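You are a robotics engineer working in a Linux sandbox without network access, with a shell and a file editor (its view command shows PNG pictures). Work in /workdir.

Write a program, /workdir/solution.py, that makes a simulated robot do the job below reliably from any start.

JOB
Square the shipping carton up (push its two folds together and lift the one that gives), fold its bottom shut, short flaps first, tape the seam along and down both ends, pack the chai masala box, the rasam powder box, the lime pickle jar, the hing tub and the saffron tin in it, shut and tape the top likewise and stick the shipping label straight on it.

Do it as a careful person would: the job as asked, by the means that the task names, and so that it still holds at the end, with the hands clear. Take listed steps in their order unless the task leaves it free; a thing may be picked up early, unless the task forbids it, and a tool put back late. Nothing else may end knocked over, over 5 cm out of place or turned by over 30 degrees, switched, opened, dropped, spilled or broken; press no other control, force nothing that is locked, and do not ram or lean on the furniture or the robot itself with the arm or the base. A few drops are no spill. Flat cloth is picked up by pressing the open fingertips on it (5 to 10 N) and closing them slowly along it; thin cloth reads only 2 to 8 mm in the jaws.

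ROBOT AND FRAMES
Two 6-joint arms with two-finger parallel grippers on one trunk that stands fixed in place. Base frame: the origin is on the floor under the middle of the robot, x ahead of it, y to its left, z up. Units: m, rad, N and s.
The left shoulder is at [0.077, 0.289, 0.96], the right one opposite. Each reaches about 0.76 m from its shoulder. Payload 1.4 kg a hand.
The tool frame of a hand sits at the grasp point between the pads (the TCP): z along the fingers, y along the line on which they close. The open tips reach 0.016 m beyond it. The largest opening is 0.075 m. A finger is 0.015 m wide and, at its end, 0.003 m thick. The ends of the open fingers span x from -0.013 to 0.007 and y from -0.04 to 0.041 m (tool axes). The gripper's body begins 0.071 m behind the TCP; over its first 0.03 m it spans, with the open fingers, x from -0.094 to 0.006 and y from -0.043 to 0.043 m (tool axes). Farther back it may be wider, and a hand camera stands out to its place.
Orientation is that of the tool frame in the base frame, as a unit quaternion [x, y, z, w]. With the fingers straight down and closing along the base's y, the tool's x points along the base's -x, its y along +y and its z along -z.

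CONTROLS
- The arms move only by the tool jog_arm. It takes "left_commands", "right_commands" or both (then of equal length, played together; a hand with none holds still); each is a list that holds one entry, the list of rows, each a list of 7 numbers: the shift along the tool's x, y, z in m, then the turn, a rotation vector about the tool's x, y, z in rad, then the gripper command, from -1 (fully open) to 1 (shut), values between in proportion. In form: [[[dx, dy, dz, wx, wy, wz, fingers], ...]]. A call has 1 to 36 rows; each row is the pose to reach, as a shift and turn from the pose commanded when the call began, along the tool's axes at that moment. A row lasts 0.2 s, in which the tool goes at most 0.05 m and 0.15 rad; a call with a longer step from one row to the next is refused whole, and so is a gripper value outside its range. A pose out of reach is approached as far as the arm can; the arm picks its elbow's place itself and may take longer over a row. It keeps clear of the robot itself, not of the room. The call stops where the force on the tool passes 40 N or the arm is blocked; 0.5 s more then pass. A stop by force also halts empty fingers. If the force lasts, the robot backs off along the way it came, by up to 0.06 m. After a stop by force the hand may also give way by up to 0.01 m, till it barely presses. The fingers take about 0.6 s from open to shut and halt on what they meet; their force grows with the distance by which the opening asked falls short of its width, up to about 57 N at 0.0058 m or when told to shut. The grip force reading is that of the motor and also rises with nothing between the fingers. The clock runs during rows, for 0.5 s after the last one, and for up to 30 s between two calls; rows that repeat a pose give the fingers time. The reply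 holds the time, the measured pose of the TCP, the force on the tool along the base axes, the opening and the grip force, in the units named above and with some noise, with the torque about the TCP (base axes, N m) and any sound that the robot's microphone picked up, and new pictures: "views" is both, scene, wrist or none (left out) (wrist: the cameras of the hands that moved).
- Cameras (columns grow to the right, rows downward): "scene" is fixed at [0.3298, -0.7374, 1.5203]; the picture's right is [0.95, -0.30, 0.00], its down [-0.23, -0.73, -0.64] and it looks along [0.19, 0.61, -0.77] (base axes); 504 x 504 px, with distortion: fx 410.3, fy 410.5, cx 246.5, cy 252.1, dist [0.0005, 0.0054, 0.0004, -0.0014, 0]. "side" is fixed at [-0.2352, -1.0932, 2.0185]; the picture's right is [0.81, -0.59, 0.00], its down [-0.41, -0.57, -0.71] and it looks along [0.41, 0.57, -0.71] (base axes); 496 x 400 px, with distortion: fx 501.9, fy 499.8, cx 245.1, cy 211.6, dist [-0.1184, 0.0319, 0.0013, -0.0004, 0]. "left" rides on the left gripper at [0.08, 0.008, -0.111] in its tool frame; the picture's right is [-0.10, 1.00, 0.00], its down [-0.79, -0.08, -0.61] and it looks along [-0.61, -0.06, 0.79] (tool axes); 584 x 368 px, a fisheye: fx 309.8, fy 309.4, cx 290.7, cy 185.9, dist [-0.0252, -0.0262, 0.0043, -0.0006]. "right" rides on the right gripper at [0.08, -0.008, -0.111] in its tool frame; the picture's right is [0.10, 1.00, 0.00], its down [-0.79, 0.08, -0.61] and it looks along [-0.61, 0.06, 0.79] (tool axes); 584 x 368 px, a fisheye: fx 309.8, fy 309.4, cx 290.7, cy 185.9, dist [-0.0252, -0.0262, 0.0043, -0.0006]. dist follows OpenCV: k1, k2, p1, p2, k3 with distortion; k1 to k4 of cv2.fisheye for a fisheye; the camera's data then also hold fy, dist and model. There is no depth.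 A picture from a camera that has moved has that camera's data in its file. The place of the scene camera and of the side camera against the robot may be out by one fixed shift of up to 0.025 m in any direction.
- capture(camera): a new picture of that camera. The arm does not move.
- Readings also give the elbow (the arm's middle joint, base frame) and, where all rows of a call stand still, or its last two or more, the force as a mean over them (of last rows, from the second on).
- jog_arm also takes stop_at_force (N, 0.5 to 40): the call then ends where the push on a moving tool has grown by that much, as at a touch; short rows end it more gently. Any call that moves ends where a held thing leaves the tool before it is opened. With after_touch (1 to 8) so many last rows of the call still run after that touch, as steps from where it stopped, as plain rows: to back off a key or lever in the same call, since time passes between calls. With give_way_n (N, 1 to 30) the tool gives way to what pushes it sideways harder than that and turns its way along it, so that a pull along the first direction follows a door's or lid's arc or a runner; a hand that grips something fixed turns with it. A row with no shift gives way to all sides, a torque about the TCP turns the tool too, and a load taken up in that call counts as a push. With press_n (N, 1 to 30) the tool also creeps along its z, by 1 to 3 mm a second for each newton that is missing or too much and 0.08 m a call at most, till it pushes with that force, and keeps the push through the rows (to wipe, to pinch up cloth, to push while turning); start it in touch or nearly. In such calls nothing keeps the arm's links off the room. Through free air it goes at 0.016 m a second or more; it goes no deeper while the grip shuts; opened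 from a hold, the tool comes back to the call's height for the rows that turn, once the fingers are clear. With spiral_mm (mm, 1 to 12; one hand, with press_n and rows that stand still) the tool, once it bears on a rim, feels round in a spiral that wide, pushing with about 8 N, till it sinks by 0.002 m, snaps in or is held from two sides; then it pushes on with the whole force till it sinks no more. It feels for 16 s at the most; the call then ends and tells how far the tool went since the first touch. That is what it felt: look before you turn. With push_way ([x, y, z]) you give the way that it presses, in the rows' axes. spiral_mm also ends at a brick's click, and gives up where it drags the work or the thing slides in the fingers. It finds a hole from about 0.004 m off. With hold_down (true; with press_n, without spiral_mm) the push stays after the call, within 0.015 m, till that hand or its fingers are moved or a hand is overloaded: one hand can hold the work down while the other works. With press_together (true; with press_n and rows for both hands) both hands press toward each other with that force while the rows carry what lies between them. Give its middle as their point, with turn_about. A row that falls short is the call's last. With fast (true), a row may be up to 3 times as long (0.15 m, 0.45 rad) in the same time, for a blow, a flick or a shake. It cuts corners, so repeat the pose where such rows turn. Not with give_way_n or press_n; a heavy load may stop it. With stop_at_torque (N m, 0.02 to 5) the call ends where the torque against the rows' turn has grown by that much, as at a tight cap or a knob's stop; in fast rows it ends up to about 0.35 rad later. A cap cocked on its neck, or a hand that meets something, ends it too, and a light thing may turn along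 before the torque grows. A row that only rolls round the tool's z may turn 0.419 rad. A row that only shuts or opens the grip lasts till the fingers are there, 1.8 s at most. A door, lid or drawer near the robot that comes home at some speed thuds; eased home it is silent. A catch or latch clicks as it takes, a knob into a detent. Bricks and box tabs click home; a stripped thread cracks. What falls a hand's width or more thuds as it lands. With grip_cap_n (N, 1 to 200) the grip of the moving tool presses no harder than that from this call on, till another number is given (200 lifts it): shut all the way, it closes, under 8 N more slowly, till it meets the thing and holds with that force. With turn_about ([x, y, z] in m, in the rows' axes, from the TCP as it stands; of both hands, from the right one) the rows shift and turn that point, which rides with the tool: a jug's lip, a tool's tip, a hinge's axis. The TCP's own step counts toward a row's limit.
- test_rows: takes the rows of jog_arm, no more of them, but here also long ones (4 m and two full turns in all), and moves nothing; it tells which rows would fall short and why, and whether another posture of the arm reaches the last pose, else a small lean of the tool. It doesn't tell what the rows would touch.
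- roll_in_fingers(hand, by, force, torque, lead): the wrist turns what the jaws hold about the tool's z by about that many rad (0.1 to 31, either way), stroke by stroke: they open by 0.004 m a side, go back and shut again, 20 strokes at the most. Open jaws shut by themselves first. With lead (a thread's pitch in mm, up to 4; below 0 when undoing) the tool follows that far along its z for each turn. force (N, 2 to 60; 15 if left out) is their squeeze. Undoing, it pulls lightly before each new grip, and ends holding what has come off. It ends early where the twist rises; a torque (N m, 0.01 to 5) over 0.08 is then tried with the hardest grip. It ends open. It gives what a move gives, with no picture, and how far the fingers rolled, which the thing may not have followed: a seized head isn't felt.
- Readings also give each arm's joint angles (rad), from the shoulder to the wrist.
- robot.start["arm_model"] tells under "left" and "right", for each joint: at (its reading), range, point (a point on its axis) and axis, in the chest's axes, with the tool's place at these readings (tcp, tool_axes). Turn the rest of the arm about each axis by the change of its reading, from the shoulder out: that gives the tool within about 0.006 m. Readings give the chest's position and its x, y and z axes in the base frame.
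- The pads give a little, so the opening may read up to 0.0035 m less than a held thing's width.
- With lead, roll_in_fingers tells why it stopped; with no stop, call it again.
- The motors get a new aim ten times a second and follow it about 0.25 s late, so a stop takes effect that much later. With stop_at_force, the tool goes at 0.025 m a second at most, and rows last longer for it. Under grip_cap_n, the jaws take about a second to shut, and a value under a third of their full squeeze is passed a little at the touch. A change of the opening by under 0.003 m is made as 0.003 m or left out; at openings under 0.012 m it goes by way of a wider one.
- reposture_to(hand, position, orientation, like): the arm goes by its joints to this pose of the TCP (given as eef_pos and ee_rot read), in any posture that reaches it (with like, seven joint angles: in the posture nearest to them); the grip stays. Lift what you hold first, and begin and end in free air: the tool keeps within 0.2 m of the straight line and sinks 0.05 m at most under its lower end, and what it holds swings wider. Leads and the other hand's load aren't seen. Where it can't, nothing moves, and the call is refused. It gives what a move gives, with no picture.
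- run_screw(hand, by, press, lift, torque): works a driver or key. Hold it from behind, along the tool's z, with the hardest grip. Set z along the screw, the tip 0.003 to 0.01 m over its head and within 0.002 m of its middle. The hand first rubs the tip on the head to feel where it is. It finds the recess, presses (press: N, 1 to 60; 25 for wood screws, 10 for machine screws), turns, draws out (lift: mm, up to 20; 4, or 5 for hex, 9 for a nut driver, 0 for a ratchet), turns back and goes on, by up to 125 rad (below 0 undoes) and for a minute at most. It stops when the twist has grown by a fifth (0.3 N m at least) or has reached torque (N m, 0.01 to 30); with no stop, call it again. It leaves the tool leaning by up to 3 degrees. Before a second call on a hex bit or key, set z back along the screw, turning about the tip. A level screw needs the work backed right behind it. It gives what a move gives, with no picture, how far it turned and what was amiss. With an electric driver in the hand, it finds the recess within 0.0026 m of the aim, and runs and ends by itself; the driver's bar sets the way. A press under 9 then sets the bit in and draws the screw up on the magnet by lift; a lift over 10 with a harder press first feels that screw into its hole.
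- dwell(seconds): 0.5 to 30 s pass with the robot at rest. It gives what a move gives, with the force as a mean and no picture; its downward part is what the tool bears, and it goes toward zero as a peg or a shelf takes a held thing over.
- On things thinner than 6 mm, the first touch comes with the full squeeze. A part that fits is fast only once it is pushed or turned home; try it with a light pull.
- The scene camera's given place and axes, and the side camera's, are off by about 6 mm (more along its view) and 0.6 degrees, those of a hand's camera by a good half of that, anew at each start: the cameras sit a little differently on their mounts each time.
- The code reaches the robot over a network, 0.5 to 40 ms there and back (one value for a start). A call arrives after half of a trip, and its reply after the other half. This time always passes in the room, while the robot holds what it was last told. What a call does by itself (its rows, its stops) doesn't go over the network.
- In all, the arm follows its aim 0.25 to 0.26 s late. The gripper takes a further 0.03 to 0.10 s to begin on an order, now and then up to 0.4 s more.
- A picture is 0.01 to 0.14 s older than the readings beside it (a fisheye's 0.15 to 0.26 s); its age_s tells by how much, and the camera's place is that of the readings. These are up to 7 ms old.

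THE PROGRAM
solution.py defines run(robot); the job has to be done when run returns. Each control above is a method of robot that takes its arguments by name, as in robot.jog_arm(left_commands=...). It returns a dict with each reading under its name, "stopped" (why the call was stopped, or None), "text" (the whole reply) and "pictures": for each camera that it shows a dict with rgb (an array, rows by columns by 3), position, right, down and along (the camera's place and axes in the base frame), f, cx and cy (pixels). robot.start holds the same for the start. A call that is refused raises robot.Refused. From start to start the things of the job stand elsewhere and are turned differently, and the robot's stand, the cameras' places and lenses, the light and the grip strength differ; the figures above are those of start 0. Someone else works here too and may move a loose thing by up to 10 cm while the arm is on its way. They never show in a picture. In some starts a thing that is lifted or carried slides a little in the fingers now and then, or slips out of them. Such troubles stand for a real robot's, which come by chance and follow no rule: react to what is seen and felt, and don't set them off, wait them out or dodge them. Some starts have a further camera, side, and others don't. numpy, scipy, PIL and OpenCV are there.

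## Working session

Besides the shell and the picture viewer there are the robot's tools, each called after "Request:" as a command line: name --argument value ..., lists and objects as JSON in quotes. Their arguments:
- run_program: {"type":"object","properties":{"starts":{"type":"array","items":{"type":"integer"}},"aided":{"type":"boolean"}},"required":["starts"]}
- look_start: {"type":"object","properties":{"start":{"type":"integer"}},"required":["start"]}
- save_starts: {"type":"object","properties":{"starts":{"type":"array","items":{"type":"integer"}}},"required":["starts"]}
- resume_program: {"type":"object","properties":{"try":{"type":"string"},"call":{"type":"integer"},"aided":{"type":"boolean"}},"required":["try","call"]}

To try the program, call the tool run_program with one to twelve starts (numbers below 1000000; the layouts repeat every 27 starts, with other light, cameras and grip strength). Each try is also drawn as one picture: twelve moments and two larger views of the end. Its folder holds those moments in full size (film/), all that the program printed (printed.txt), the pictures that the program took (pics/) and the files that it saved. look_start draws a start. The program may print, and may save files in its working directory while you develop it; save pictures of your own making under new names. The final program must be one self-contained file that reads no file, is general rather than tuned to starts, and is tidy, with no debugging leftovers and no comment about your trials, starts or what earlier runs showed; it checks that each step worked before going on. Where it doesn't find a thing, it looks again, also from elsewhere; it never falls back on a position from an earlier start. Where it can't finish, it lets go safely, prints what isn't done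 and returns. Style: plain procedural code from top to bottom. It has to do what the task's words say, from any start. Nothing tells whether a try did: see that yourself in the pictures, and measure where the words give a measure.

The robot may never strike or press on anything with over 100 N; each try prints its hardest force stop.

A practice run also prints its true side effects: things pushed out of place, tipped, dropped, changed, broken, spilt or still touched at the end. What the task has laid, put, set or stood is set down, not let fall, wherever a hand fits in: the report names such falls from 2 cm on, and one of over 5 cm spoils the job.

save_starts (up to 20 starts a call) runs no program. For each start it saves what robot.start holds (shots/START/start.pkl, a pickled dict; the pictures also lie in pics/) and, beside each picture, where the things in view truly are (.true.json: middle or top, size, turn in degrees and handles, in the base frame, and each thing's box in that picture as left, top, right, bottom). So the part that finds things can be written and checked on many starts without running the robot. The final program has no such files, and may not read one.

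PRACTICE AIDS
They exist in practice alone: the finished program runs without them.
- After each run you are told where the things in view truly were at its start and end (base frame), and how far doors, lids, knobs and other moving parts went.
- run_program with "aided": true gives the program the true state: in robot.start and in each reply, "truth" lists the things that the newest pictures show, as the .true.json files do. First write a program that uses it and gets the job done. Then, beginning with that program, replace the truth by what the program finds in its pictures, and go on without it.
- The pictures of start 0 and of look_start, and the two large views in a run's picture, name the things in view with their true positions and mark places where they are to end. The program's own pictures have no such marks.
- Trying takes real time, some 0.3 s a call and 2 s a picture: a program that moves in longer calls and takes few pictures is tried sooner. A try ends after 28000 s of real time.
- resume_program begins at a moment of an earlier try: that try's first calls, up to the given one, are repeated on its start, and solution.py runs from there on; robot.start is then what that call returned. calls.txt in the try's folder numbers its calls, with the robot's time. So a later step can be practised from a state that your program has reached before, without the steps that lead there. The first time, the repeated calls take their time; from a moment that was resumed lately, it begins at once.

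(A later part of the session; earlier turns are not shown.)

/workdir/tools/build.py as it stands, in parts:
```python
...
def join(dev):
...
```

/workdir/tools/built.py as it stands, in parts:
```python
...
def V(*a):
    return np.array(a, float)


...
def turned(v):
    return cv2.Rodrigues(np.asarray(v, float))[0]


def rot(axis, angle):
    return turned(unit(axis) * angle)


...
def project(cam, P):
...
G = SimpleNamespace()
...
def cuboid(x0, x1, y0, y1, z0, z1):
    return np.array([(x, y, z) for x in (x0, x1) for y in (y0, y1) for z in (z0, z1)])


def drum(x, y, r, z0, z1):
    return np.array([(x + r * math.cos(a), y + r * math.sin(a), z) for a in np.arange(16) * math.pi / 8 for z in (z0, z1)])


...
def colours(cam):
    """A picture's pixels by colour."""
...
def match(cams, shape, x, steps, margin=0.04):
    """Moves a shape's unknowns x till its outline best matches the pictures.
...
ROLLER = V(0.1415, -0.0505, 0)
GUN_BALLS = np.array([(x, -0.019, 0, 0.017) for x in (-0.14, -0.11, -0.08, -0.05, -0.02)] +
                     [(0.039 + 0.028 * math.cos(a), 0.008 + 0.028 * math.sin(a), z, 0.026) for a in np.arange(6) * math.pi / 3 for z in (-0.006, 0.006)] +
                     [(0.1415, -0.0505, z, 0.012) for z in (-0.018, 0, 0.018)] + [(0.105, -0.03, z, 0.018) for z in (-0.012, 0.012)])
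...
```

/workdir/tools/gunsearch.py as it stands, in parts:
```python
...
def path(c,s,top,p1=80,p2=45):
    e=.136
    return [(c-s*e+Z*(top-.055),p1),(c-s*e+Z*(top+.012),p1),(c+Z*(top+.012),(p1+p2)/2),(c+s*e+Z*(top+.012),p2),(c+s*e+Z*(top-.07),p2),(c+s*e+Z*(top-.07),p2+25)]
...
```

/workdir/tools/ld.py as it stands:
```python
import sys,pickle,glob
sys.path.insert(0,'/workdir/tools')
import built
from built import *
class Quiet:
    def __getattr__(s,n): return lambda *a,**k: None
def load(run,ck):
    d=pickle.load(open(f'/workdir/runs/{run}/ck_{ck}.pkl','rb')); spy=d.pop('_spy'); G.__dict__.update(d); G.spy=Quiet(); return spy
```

View /workdir/v/a.png

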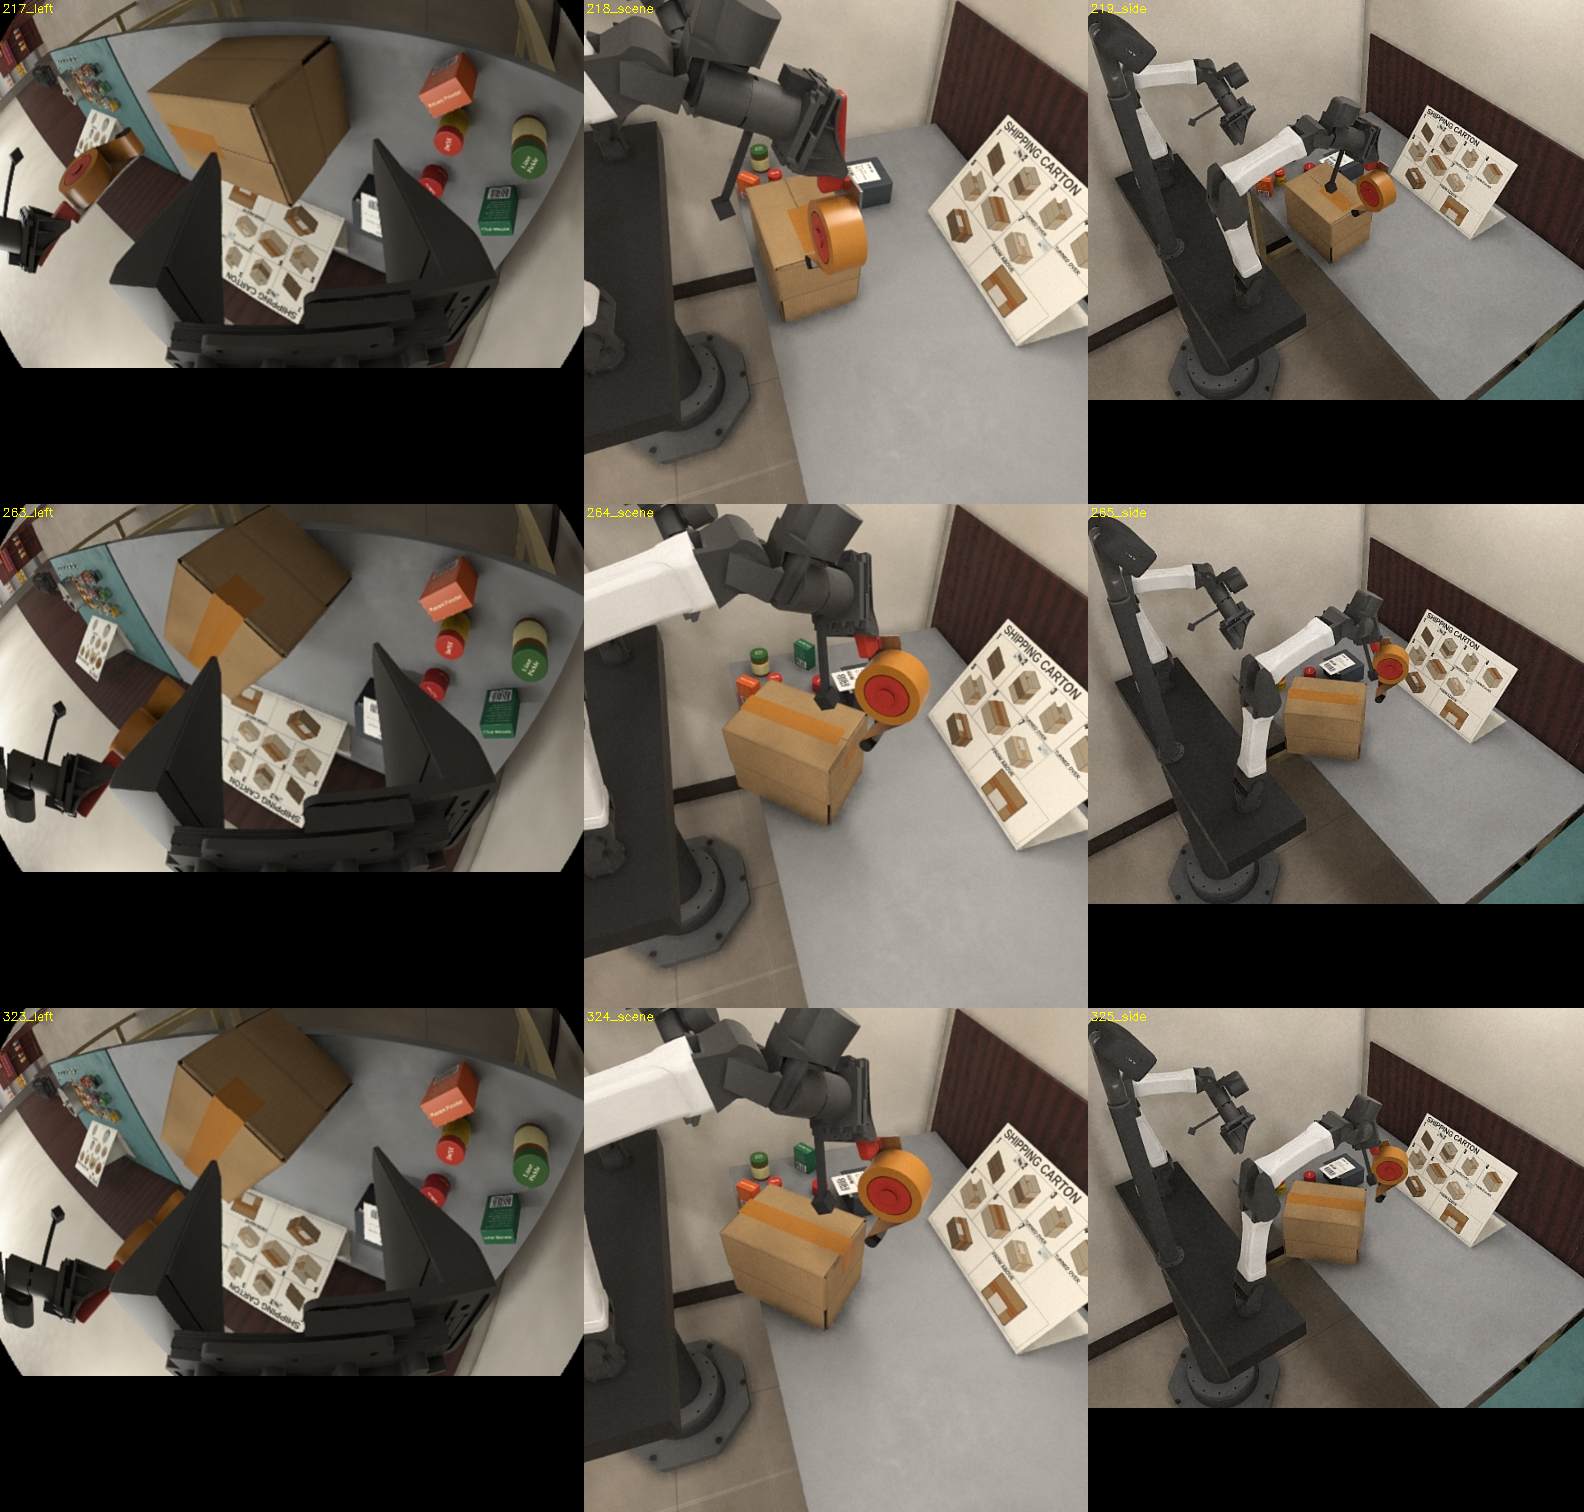

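```bash
cd /workdir && cat > /tmp/g.py <<'E'
import sys; sys.path.insert(0,'/workdir/tools')
from ld import *
import built,pickle,glob,math
def kabsch(A,B):
    a,b=A.mean(0),B.mean(0); u,_,vt=np.linalg.svd((B-b).T@(A-a)); D=np.diag([1,1,np.linalg.det(u@vt)]); R=u@D@vt; return b-R@a,R
def shape_of(o,R):
    at=lambda P: o+P@R.T
    return {'tape red / drab paper': [at(drum(0.039,0.008,0.054,-0.024,0.024))],
            'red / drab paper tape': [at(drum(0.039,0.008,0.038,0.024,0.026))],
            'red / drab paper': [at(cuboid(-0.1535,-0.025,-0.029,-0.009,-0.016,0.016))]}
tiles=[]
for f in sorted(glob.glob('/workdir/runs/100_*/d_box_*.pkl')):
    d=pickle.load(open(f,'rb')); cams=d['cams']; G.cast,G.level=d['cast'],d['level']
    if len(cams[0]['arms'])<=18 or 'red tape gun' not in d['T'] or len(cams[0]['arms'])-18!=len(GUN_BALLS): continue
    o,R=kabsch(GUN_BALLS[:,:3],cams[0]['arms'][18:,:3])
    for c in cams: c['arms']=c['arms'][:18]
    def fr(x): return o+R@V(x[0],x[1],x[2]), R@turned(V(x[3],x[4],0))
    t=d['T']['red tape gun']; tf,fl=d['fr']; dd=(fl[2]-tf[2]+math.pi)%(2*math.pi)-math.pi
    c=V(*(fl[:2]+(rot(Z,dd)@V(t['centre'][0]-tf[0],t['centre'][1]-tf[1],0))[:2]),t['centre'][2])
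    out=[]
    for cs in (cams,[c_ for c_ in cams if c_['name']!='side']):
        x,pure,full=match(cs,lambda x:shape_of(*fr(x)),np.zeros(5),(.005,.005,.005,.02,.04),.03)
        o2,R2=fr(x); out.append(f"{((c-o2)@R*1e3).round()} tilt {math.degrees(math.acos(R2[2,2]))-t['tilt']:.1f} roller {((o2+R2@ROLLER-o-R@ROLLER)@R*1e3).round()} {pure:.2f}/{full:.2f}")
    print(f[14:26],f[-7:-4],round(math.degrees(d['best'][0]['psi'])),'true-model',((c-o)@R*1e3).round(),round(t['tilt']-math.degrees(math.acos(R[2,2]))),'|',' | '.join(out))
    if len(tiles)<24:
      for cam in cams[:2]:
        im=cv2.resize(cam['rgb'][...,::-1],None,fx=2,fy=2)
        for lumps in shape_of(o2,R2).values():
            for l in lumps: cv2.polylines(im,[cv2.convexHull((project(cam,l)*2+.5).astype(np.int32))],True,(0,255,0),1)
        m=(project(cam,o2+R2@V(.03,0,0))*2).astype(int); im=np.pad(im,((200,200),(200,200),(0,0))); tiles.append(im[m[1]+60:m[1]+340,m[0]+70:m[0]+330])
tiles=[t for t in tiles if t.shape==(280,260,3)][:24]
cv2.imwrite('/workdir/v/a.png',np.vstack([np.hstack(tiles[i:i+6]) for i in range(0,len(tiles)//6*6,6)]))
E
python3 /tmp/g.py
```

```text
100_start0/d 191 3 true-model [ 5. -1.  5.] -2 | [ 1. -0. -0.] tilt -1.4 roller [ 4. -1. 14.] 0.91/0.55 | [-0.  0. -0.] tilt -1.6 roller [ 5. -1. 14.] 0.90/0.50
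100_start0/d 200 47 true-model [ 4. -3.  6.] -2 | [ 3. -1. -1.] tilt 0.5 roller [ 1. -2. 12.] 0.93/0.65 | [ 4. -1. -1.] tilt 0.6 roller [ 0. -2. 11.] 0.93/0.65
100_start0/d 235 47 true-model [ 5. -6.  5.] -2 | [ 2. -5. -0.] tilt -0.6 roller [ 3. -1. 12.] 0.94/0.65 | [ 1. -5. -0.] tilt -0.3 roller [ 4. -1. 11.] 0.93/0.65
100_start0/d 293 46 true-model [ 5. -4. -8.] 3 | [ 3. -4.  0.] tilt -0.5 roller [  2.  -1. -16.] 0.94/0.63 | [ 3. -4.  1.] tilt -0.8 roller [  2.  -0. -16.] 0.93/0.64
100_start0/d 344 45 true-model [ 4. -5.  3.] -2 | [ 2. -4.  0.] tilt 0.6 roller [ 1. -1.  6.] 0.95/0.64 | [ 1. -4.  0.] tilt 0.0 roller [ 2. -1.  8.] 0.94/0.64
100_start0/d 352 -2 true-model [ 4. -1.  2.] -2 | [ 0. -1.  0.] tilt -0.2 roller [ 3. -0.  8.] 0.92/0.52 | [ 1. -3.  1.] tilt 0.2 roller [3. 2. 6.] 0.93/0.52
100_start1/d 225 3 true-model [ 5. -1. 10.] -3 | [-0.  0.  1.] tilt 0.9 roller [ 5. -1. 17.] 0.94/0.62 | [0. 1. 2.] tilt 0.7 roller [ 5. -2. 15.] 0.96/0.63
100_start1/d 233 47 true-model [ 5. -4.  9.] -3 | [ 4. -1. -2.] tilt 1.1 roller [ 1. -3. 17.] 0.94/0.59 | [ 3. -1. -0.] tilt 0.6 roller [ 2. -3. 17.] 0.94/0.59
100_start1/d 275 47 true-model [ 9. -8.  9.] -3 | [ 3. -6. -2.] tilt 1.4 roller [ 6. -3. 14.] 0.97/0.78 | [ 2. -6. -0.] tilt 1.0 roller [ 7. -3. 14.] 0.96/0.78
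100_start1/d 284 0 true-model [11. -1.  9.] -2 | [-0.  1.  0.] tilt -0.3 roller [11. -2. 16.] 0.94/0.57 | [-1.  1.  1.] tilt -0.3 roller [12. -3. 15.] 0.96/0.57
100_start12/ 220 -2 true-model [ 9. -1.  2.] -1 | [ -3. -10.   5.] tilt -4.1 roller [11.  9.  9.] 0.80/0.51 | [-15.  -1.   8.] tilt 4.4 roller [ 24.  -0. -13.] 0.88/0.50
100_start12/ 228 45 true-model [ 7. -4.  1.] 0 | [-8. -5. -4.] tilt -2.5 roller [15.  2. 12.] 0.82/0.50 | [-17.  -7.  -1.] tilt 0.8 roller [24.  4. -1.] 0.86/0.51
100_start12/ 261 45 true-model [ 9. -4.  3.] -1 | [-18.  -1.   2.] tilt 0.1 roller [27. -3.  3.] 0.87/0.62 | [-23.  -5.   4.] tilt 1.6 roller [33.  0. -3.] 0.88/0.64
100_start12/ 269 -4 true-model [10. -1.  1.] 0 | [-1. -6.  4.] tilt 1.8 roller [11.  6. -4.] 0.78/0.53 | [-2. -6.  4.] tilt 3.6 roller [12.  5. -7.] 0.84/0.52
100_start12/ 471 2 true-model [ 7. -1.  0.] -1 | [ 1. -5.  1.] tilt -1.2 roller [6. 3. 5.] 0.79/0.51 | [ 0. -4.  1.] tilt 1.8 roller [ 7.  3. -1.] 0.84/0.52
100_start12/ 480 44 true-model [ 6. -3.  1.] -1 | [-2. -3. -1.] tilt -0.4 roller [8. 0. 6.] 0.83/0.50 | [-8. -4. -3.] tilt 5.6 roller [13.  1. -6.] 0.86/0.53
100_start12/ 515 45 true-model [ 8. -4.  2.] -1 | [-9. -1.  1.] tilt -0.3 roller [17. -3.  4.] 0.84/0.59 | [-10.  -1.  -0.] tilt 0.2 roller [18. -3.  4.] 0.84/0.60
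100_start2/d 221 1 true-model [ 6. -2. -0.] -1 | [ 3. -3.  2.] tilt 0.6 roller [ 3.  1. -1.] 0.79/0.52 | [ 2. -2.  3.] tilt 1.0 roller [ 4. -0. -3.] 0.94/0.52
100_start2/d 229 49 true-model [ 6. -4.  1.] -1 | [ 6. -3. -5.] tilt 0.2 roller [ 1. -1.  8.] 0.91/0.56 | [ 2. -3. -2.] tilt 1.0 roller [ 4. -1.  4.] 0.91/0.44
100_start2/d 263 50 true-model [14. -4. -1.] 0 | [ 7. -2. -3.] tilt -1.5 roller [ 7. -3.  5.] 0.93/0.65 | [ 3. -1.  1.] tilt -0.5 roller [11. -3. -1.] 0.94/0.65
100_start2/d 319 51 true-model [11. -5.  6.] -2 | [ 4. -4. -1.] tilt 0.4 roller [ 7. -1. 11.] 0.94/0.65 | [ 1. -4.  1.] tilt 0.7 roller [10. -1.  8.] 0.94/0.66
100_start2/d 327 1 true-model [17. -4.  3.] 0 | [ 7. -2.  1.] tilt 0.8 roller [ 9. -1.  1.] 0.80/0.52 | [ 5. -1.  1.] tilt 1.2 roller [12. -3.  0.] 0.95/0.54
100_start3/d 225 2 true-model [ 5. -2. -1.] 1 | [ 1.  3. -3.] tilt 0.9 roller [ 4. -4. -3.] 0.93/0.56 | [ 1.  3. -3.] tilt 0.8 roller [ 5. -5. -3.] 0.93/0.56
100_start3/d 233 48 true-model [ 5. -4. -2.] 1 | [ 4.  1. -4.] tilt 0.3 roller [ 1. -5. -1.] 0.94/0.68 | [ 4.  1. -4.] tilt 0.3 roller [ 1. -5. -1.] 0.94/0.68
100_start3/d 265 49 true-model [ 5. -5. -2.] 1 | [ 3.  0. -3.] tilt 0.6 roller [ 2. -5. -4.] 0.94/0.68 | [ 4.  1. -3.] tilt 0.3 roller [ 1. -6. -4.] 0.94/0.68
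100_start3/d 274 -1 true-model [ 7. -2.  0.] 1 | [ 2. -1. -2.] tilt 0.3 roller [ 5. -1.  1.] 0.94/0.56 | [ 2. -3. -2.] tilt 0.5 roller [ 5.  1. -0.] 0.93/0.56
100_start5/d 237 1 true-model [8. 0. 1.] 0 | [ 1. -0.  1.] tilt 1.0 roller [ 7.  0. -1.] 0.89/0.51 | [-0.  0.  1.] tilt 1.3 roller [ 8.  0. -2.] 0.90/0.51
100_start5/d 245 48 true-model [ 7. -3.  2.] 0 | [ 2. -3. -1.] tilt 0.6 roller [5. 0. 2.] 0.93/0.59 | [ 0. -3. -0.] tilt 0.4 roller [6. 0. 3.] 0.92/0.50
100_start5/d 277 48 true-model [ 8. -5.  2.] 0 | [ 1. -4.  0.] tilt 0.1 roller [ 7. -1.  1.] 0.94/0.65 | [ 0. -4.  1.] tilt 0.0 roller [ 8. -1.  0.] 0.94/0.65
100_start5/d 286 1 true-model [10.  0.  1.] 0 | [ 3. -0.  1.] tilt -0.1 roller [6. 1. 1.] 0.91/0.51 | [2. 1. 1.] tilt 0.5 roller [ 8. -1.  1.] 0.91/0.51
100_start9/d 206 1 true-model [ 5. -4.  2.] 0 | [ 1. -3. -0.] tilt -0.7 roller [ 4. -1.  5.] 0.83/0.56 | [ 0. -2.  1.] tilt -0.1 roller [ 5. -3.  2.] 0.93/0.57
100_start9/d 214 45 true-model [ 3. -6.  0.] -1 | [ 2. -1. -1.] tilt 1.1 roller [ 1. -5.  1.] 0.95/0.67 | [ 2. -2. -2.] tilt 0.0 roller [ 1. -4.  5.] 0.95/0.66
100_start9/d 246 43 true-model [ 4. -9.  1.] -1 | [ 1. -4. -1.] tilt 0.1 roller [ 3. -5.  3.] 0.95/0.76 | [-1. -4.  0.] tilt 0.2 roller [ 5. -5.  2.] 0.96/0.76
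100_start9/d 254 -3 true-model [ 7. -5.  2.] 0 | [ 0. -1. -0.] tilt -1.2 roller [ 6. -3.  6.] 0.87/0.58 | [-0. -1.  0.] tilt -0.8 roller [ 7. -4.  4.] 0.94/0.57
100_start9/d 458 0 true-model [ 6. -4.  4.] -2 | [ 2. -3. -0.] tilt -0.4 roller [ 4. -1.  9.] 0.85/0.57 | [ 1. -3.  1.] tilt 0.4 roller [ 4. -1.  6.] 0.95/0.57
100_start9/d 467 45 true-model [ 3. -6.  1.] -1 | [ 3. -1. -3.] tilt 1.7 roller [ 0. -5.  2.] 0.95/0.66 | [ 7. -2. -8.] tilt 2.8 roller [-4. -3.  3.] 0.95/0.66
100_start9/d 499 45 true-model [ 4. -8.  1.] -2 | [ 1. -4. -3.] tilt -0.1 roller [ 3. -4.  8.] 0.95/0.69 | [ 2. -5. -4.] tilt -0.4 roller [ 2. -3. 10.] 0.95/0.68
```

View /workdir/v/a.png

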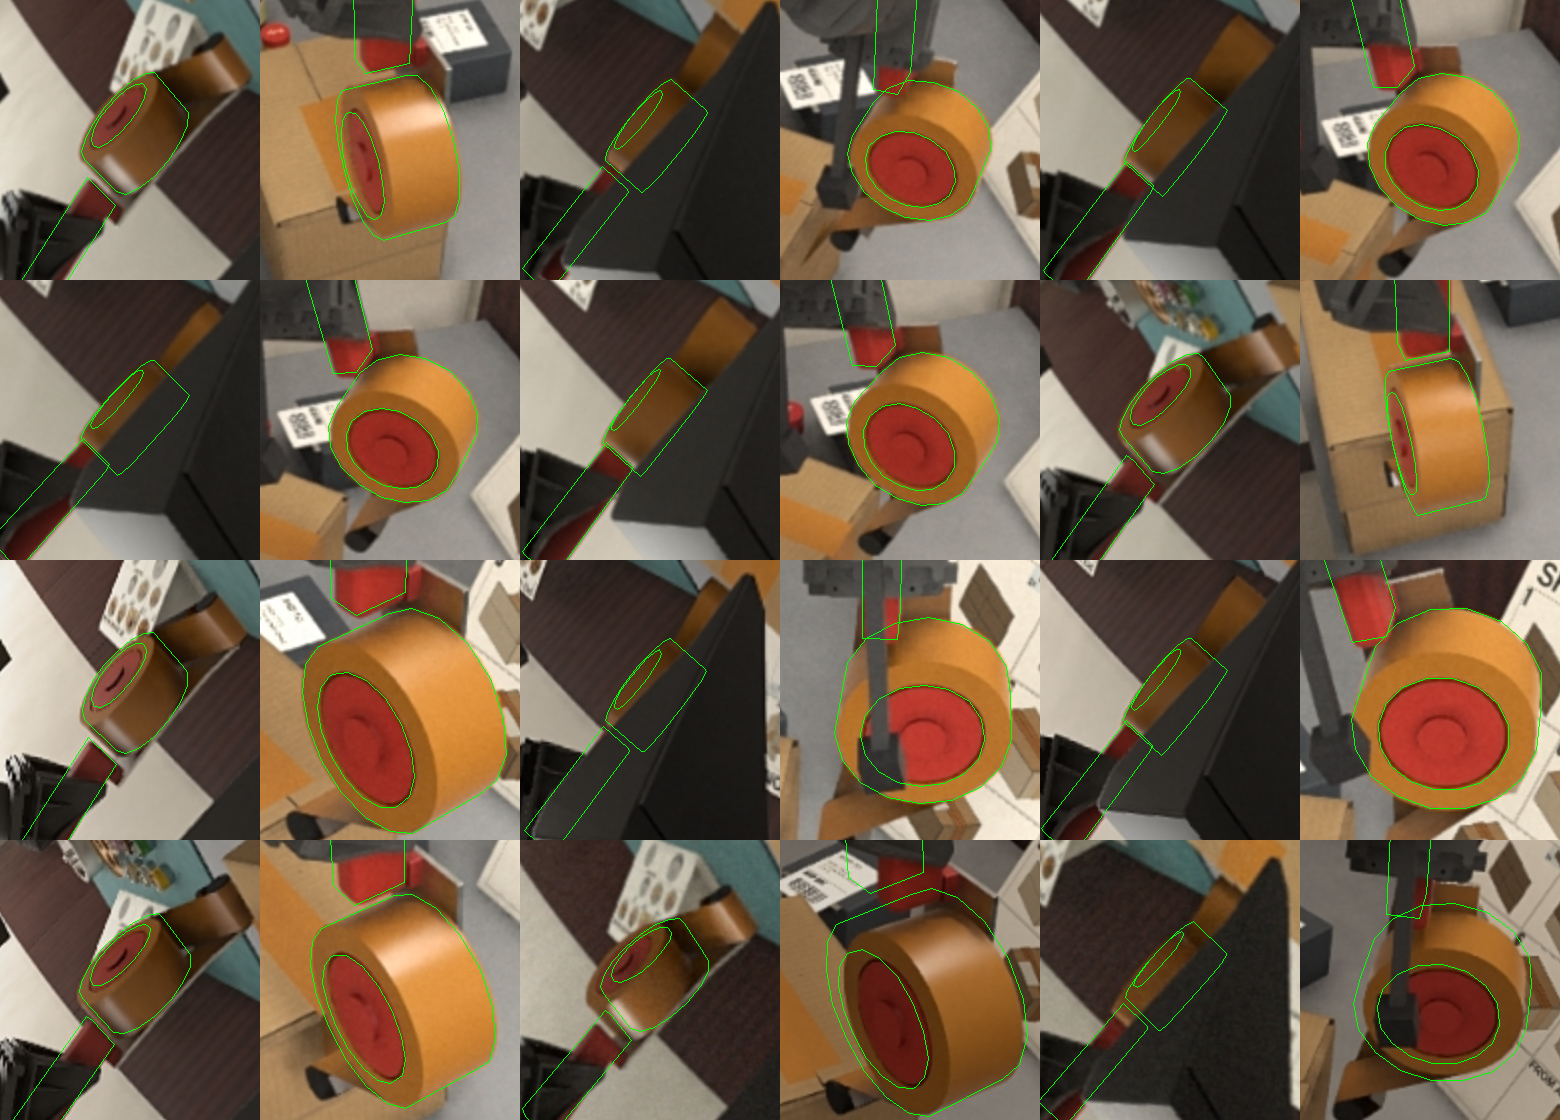

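```bash
cd /workdir && grep -E "eased" runs/100_start2/log.txt | awk '$1>"[228" && $1<"[320"' | cut -c1-100 | head; ls runs/100_start2/pics | grep scene.png | tr '\n' ' ' | cut -c200-1200; cat > /tmp/h.py <<'E'
import sys; sys.path.insert(0,'/workdir/tools')
from ld import *
import pickle
tiles=[]
for f in ('100_start12/d_box_220','100_start12/d_box_261','100_start0/d_box_191'):
    d=pickle.load(open(f'/workdir/runs/{f}.pkl','rb')); G.cast,G.level=d['cast'],d['level']
    for cam in d['cams'][:2]:
        C=colours(cam); m=project(cam,cam['arms'][26,:3]).astype(int)
        hue,sat,val=cv2.split(cv2.cvtColor(cam['im']/255,cv2.COLOR_RGB2HSV))
        k=np.zeros_like(cam['rgb'])
        for n,c in (('drab',(90,90,90)),('paper',(255,255,255)),('card',(0,200,200)),('orange',(255,0,255)),('tape',(0,128,255)),('red',(0,0,255))): k[C[n]]=c
        cut=lambda a: cv2.resize(np.pad(a,((90,90),(90,90),(0,0)))[m[1]:m[1]+180,m[0]:m[0]+180],None,fx=1.5,fy=1.5,interpolation=0)
        tiles.append(np.vstack([cut(cam['rgb'][...,::-1]),cut(k),cut(np.dstack([(sat*255).astype(np.uint8)]*3))]))
cv2.imwrite('/workdir/v/a.png',np.hstack(tiles))
E
python3 /tmp/h.py
```

```text
_scene.png 183_scene.png 195_scene.png 202_scene.png 212_scene.png 225_scene.png 231_scene.png 248_scene.png 256_scene.png 292_scene.png 306_scene.png 350_scene.png 358_scene.png 371_scene.png 382_scene.png 396_scene.png 408_scene.png 
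```

View /workdir/v/a.png

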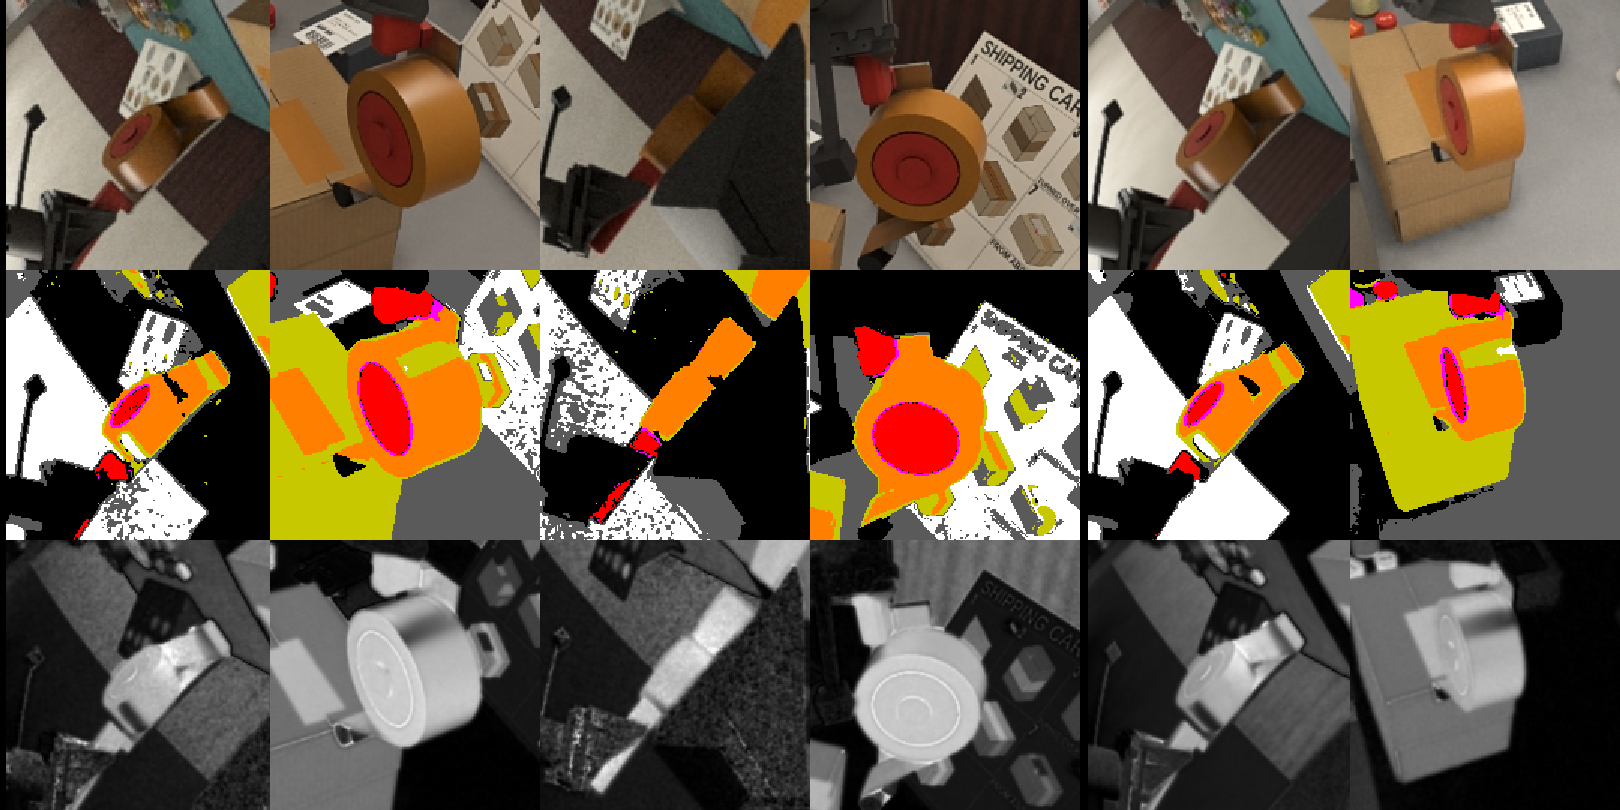

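```bash
cd /workdir && python3 - <<'E'
import json,glob,collections
S=collections.defaultdict(dict)
for f in glob.glob('/workdir/shots/*/pics/*.true.json'):
    s=int(f.split('/')[3]); t=json.load(open(f)); t=t.get('things',t) if isinstance(t,dict) else t
    for x in t:
        if 'carton' not in x['name']: S[x['name']].setdefault(tuple(x.get('size',())),set()).add(s)
for n,v in S.items(): print(n,{k:sorted(s)[:8] for k,s in v.items()})
E
cat src/calib.py; grep -E "calib|frame|fixed|cam" runs/100_start12/log.txt | head
```

```text
chai masala box {(0.056, 0.034, 0.075): [0, 1, 2, 3, 4, 5, 6, 7]}
rasam powder box {(0.056, 0.034, 0.075): [0, 1, 2, 3, 4, 5, 6, 7]}
lime pickle jar {(0.052, 0.052, 0.07): [0, 1, 2, 3, 4, 5, 6, 7]}
hing tub {(0.04, 0.04, 0.062): [0, 1, 2, 3, 4, 5, 6, 7]}
saffron tin {(0.046, 0.046, 0.036): [0, 1, 2, 3, 4, 5, 6, 7]}
shipping label {(0.076, 0.114, 0.0): [0, 1, 2, 3, 4, 5, 6, 7]}
label feeder {(0.12, 0.118, 0.075): [0, 1, 4, 5, 8, 10, 23, 24]}
from vision import *

# Poses (place, heading, tilt, roll) from which the hands look at the flat carton to calibrate the arms.
SURVEY = {'left': [(0.55, 0.1, 0.91, -20, 20, 30), (0.28, 0.12, 0.92, -30, 0, 90), (0.33, 0.17, 0.91, -110, 50, -10),
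                   (0.55, 0.08, 0.99, -60, 70, 80), (0.42, 0.1, 0.94, -20, 70, 70), (0.47, 0.08, 0.92, -10, 60, 60),
                   (0.29, 0.03, 1.0, -90, 60, -70), (0.39, 0.16, 0.94, -100, 50, -110), (0.41, 0.08, 0.94, -110, 10, -120)],
          'right': [(0.33, -0.19, 0.91, -120, 10, -90), (0.46, -0.19, 1.06, 30, 50, 110), (0.31, -0.54, 0.91, 100, 10, 110),
                    (0.5, -0.44, 0.91, 60, 50, 10), (0.33, -0.35, 0.91, 70, 50, 10), (0.29, -0.4, 0.98, 40, 0, -40),
                    (0.58, -0.31, 1.07, -20, 30, -110), (0.41, -0.39, 0.91, 10, 60, -60), (0.39, -0.39, 0.92, -30, 40, -70)]}
ASIDE = {'left': (V(0.3, 0.2, 1.0), lean(-20, 25)), 'right': (V(0.28, -0.42, 1.0), lean(-20, 20))}


def locate_flat():
    """The flat carton as the fixed camera sees it; where it does not, it looks again with the hands drawn back."""
    for _ in range(3):
        flat = find_flat([snap('scene')])
        if flat is not None:
            return flat
        swing(ASIDE)
    raise Trouble('the flat carton is not to be seen')


def place_fixed(name, flat):
    """Corrects a fixed camera's place by its view of the flat carton."""
    cam = snap(name)
    seen = sight_flat(cam, flat)
    if seen:
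        A, c = rot(Z, flat[2]), V(*flat[:2], TABLE)
        gap = np.r_[seen[0] - A.T @ (cam['p'] - c), rotvec(seen[1] @ cam['R'].T @ A)]
        W = seen[2].T @ seen[2]
        x = np.linalg.solve(W + np.diag(V(.015, .015, .015, .008, .008, .008) ** -2), W @ gap)
        G.fixed[name] = (cam['p'] + A @ x[:3], turned(A @ x[3:]) @ cam['R'])


def calibrate():
    """Calibrates arms and cameras on the flat carton; returns the carton's place."""
    for name in G.r['pictures']:
        learn_cast(view(name))
    G.watchers = [name for name in G.r['pictures'] if name not in HANDS]
    flat = locate_flat()
    for _ in range(3):
        shots, before = [], flat
        for i in range(len(SURVEY['left'])):
            swing({h: (V(*SURVEY[h][i][:3]), lean(*SURVEY[h][i][3:])) for h in HANDS}, grip=1.0, hold=2, views='wrist')
            shots += [view(h) for h in HANDS]
        G.empty = {h: G.r[h + '_grasp_force'] for h in HANDS}
        swing(ASIDE)
        flat = locate_flat()
        log('   flat again', before, flat)  # dev
        if np.linalg.norm((flat - before)[:2]) < 0.018 and abs(math.cos(flat[2] - before[2])) > 0.995:
            break
    for _ in range(2):
        for s in shots:
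            s['seen'] = sight_flat(s, flat)
        log('   slots', sum(slot_side(s) for s in shots if s['seen']))  # dev
        if sum(slot_side(s) for s in shots if s['seen']) > 0:
            break
        flat[2] += math.pi
    own = {h: [s for s in shots if s['name'] == h] for h in HANDS}
    flat, rms = adjust(shots, {h: (own[h][0], finger_tip(own[h])) for h in HANDS}, flat)
    log('calibrated', flat, rms, [sum(s['seen'] is not None for s in own[h]) for h in HANDS], G.empty)  # dev
    G.spy.framed(flat)  # dev
    for h in HANDS:
        G.q[h] = joints(h)
    for name in G.watchers:
        place_fixed(name, flat)
    return flat
[14 38s] calibrated [ 0.5166 -0.0799  1.4824] 1.19 [9, 9] {'left': 38.4, 'right': 40.6}
[14 38s] frame off [ 3. -3.] 0.2
```

```bash
cd /workdir && cat > /tmp/g2.py <<'E'
exec(open('/tmp/g.py').read().split('tiles=[]')[0])
def shape_of(o,R,r=.054):
    at=lambda P: o+P@R.T
    return {'tape red / drab paper': [at(drum(0.039,0.008,r,-0.024,0.024))],
            'red / drab paper tape': [at(drum(0.039,0.008,0.038,0.024,0.026))],
            'red / drab paper': [at(cuboid(-0.1535,-0.025,-0.029,-0.009,-0.016,0.016))]}
tiles=[]
for f in ['12/d_box_220','12/d_box_261','12/d_box_515','0/d_box_235','1/d_box_275','2/d_box_263','3/d_box_265','5/d_box_277','9/d_box_246']:
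    d=pickle.load(open(f'/workdir/runs/100_start{f}.pkl','rb')); cams=d['cams']; G.cast,G.level=d['cast'],d['level']
    o,R=kabsch(GUN_BALLS[:,:3],cams[0]['arms'][18:,:3])
    for c in cams: c['arms']=c['arms'][:18]
    t=d['T']['red tape gun']; tf,fl=d['fr']; dd=(fl[2]-tf[2]+math.pi)%(2*math.pi)-math.pi
    c=V(*(fl[:2]+(rot(Z,dd)@V(t['centre'][0]-tf[0],t['centre'][1]-tf[1],0))[:2]),t['centre'][2])
    print(f,t['size'],[ (x['name'],x['p'].round(3),x['f'][0].round()) for x in cams[1:]],(fl-tf).round(3))
    for cam in cams[:2]:
        im=cv2.resize(cam['rgb'][...,::-1],None,fx=1.5,fy=1.5)
        for lumps in shape_of(c,R).values():
            for l in lumps: cv2.polylines(im,[cv2.convexHull((project(cam,l)*1.5+.25).astype(np.int32))],True,(0,255,0),1)
        m=(project(cam,c+R@V(.03,0,0))*1.5).astype(int); im=np.pad(im,((200,200),(200,200),(0,0))); tiles.append(im[m[1]+60:m[1]+340,m[0]+70:m[0]+330])
cv2.imwrite('/workdir/v/a.png',np.vstack([np.hstack(tiles[i:i+6]) for i in range(0,len(tiles)//6*6,6)]))
E
python3 /tmp/g2.py
```

```text
12/d_box_220 [0.307, 0.125, 0.058] [('scene', array([ 0.257, -0.674,  1.382]), np.float64(475.0)), ('side', array([ 0.822, -0.723,  1.851]), np.float64(487.0))] [ 0.003 -0.003  0.004]
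12/d_box_261 [0.307, 0.125, 0.058] [('scene', array([ 0.257, -0.674,  1.382]), np.float64(475.0)), ('side', array([ 0.822, -0.723,  1.851]), np.float64(487.0))] [ 0.003 -0.003  0.004]
12/d_box_515 [0.307, 0.125, 0.058] [('scene', array([ 0.257, -0.674,  1.382]), np.float64(475.0)), ('side', array([ 0.822, -0.723,  1.851]), np.float64(487.0))] [ 0.003 -0.003  0.004]
0/d_box_235 [0.307, 0.125, 0.058] [('scene', array([ 0.341, -0.721,  1.512]), np.float64(410.0)), ('side', array([-0.221, -1.088,  2.005]), np.float64(502.0))] [-0.001 -0.001  0.008]
1/d_box_275 [0.307, 0.125, 0.058] [('scene', array([ 0.19 , -0.693,  1.509]), np.float64(574.0)), ('side', array([ 0.769, -0.944,  1.753]), np.float64(490.0))] [-0.002 -0.002 -0.002]
2/d_box_263 [0.307, 0.125, 0.058] [('scene', array([ 0.241, -0.541,  1.597]), np.float64(455.0)), ('side', array([ 0.854, -0.5  ,  1.557]), np.float64(347.0))] [0.004 0.001 0.008]
3/d_box_265 [0.307, 0.125, 0.058] [('scene', array([ 0.381, -0.855,  1.353]), np.float64(470.0)), ('side', array([-0.053, -1.055,  2.139]), np.float64(502.0))] [0.003 0.006 0.007]
5/d_box_277 [0.307, 0.125, 0.058] [('scene', array([ 0.253, -0.577,  1.601]), np.float64(496.0)), ('side', array([ 0.071, -1.12 ,  2.101]), np.float64(502.0))] [-0.002  0.002 -0.001]
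9/d_box_246 [0.307, 0.125, 0.058] [('scene', array([ 0.091, -1.01 ,  1.649]), np.float64(687.0)), ('side', array([ 0.705, -0.733,  1.438]), np.float64(366.0))] [-0.     0.008  0.006]
```

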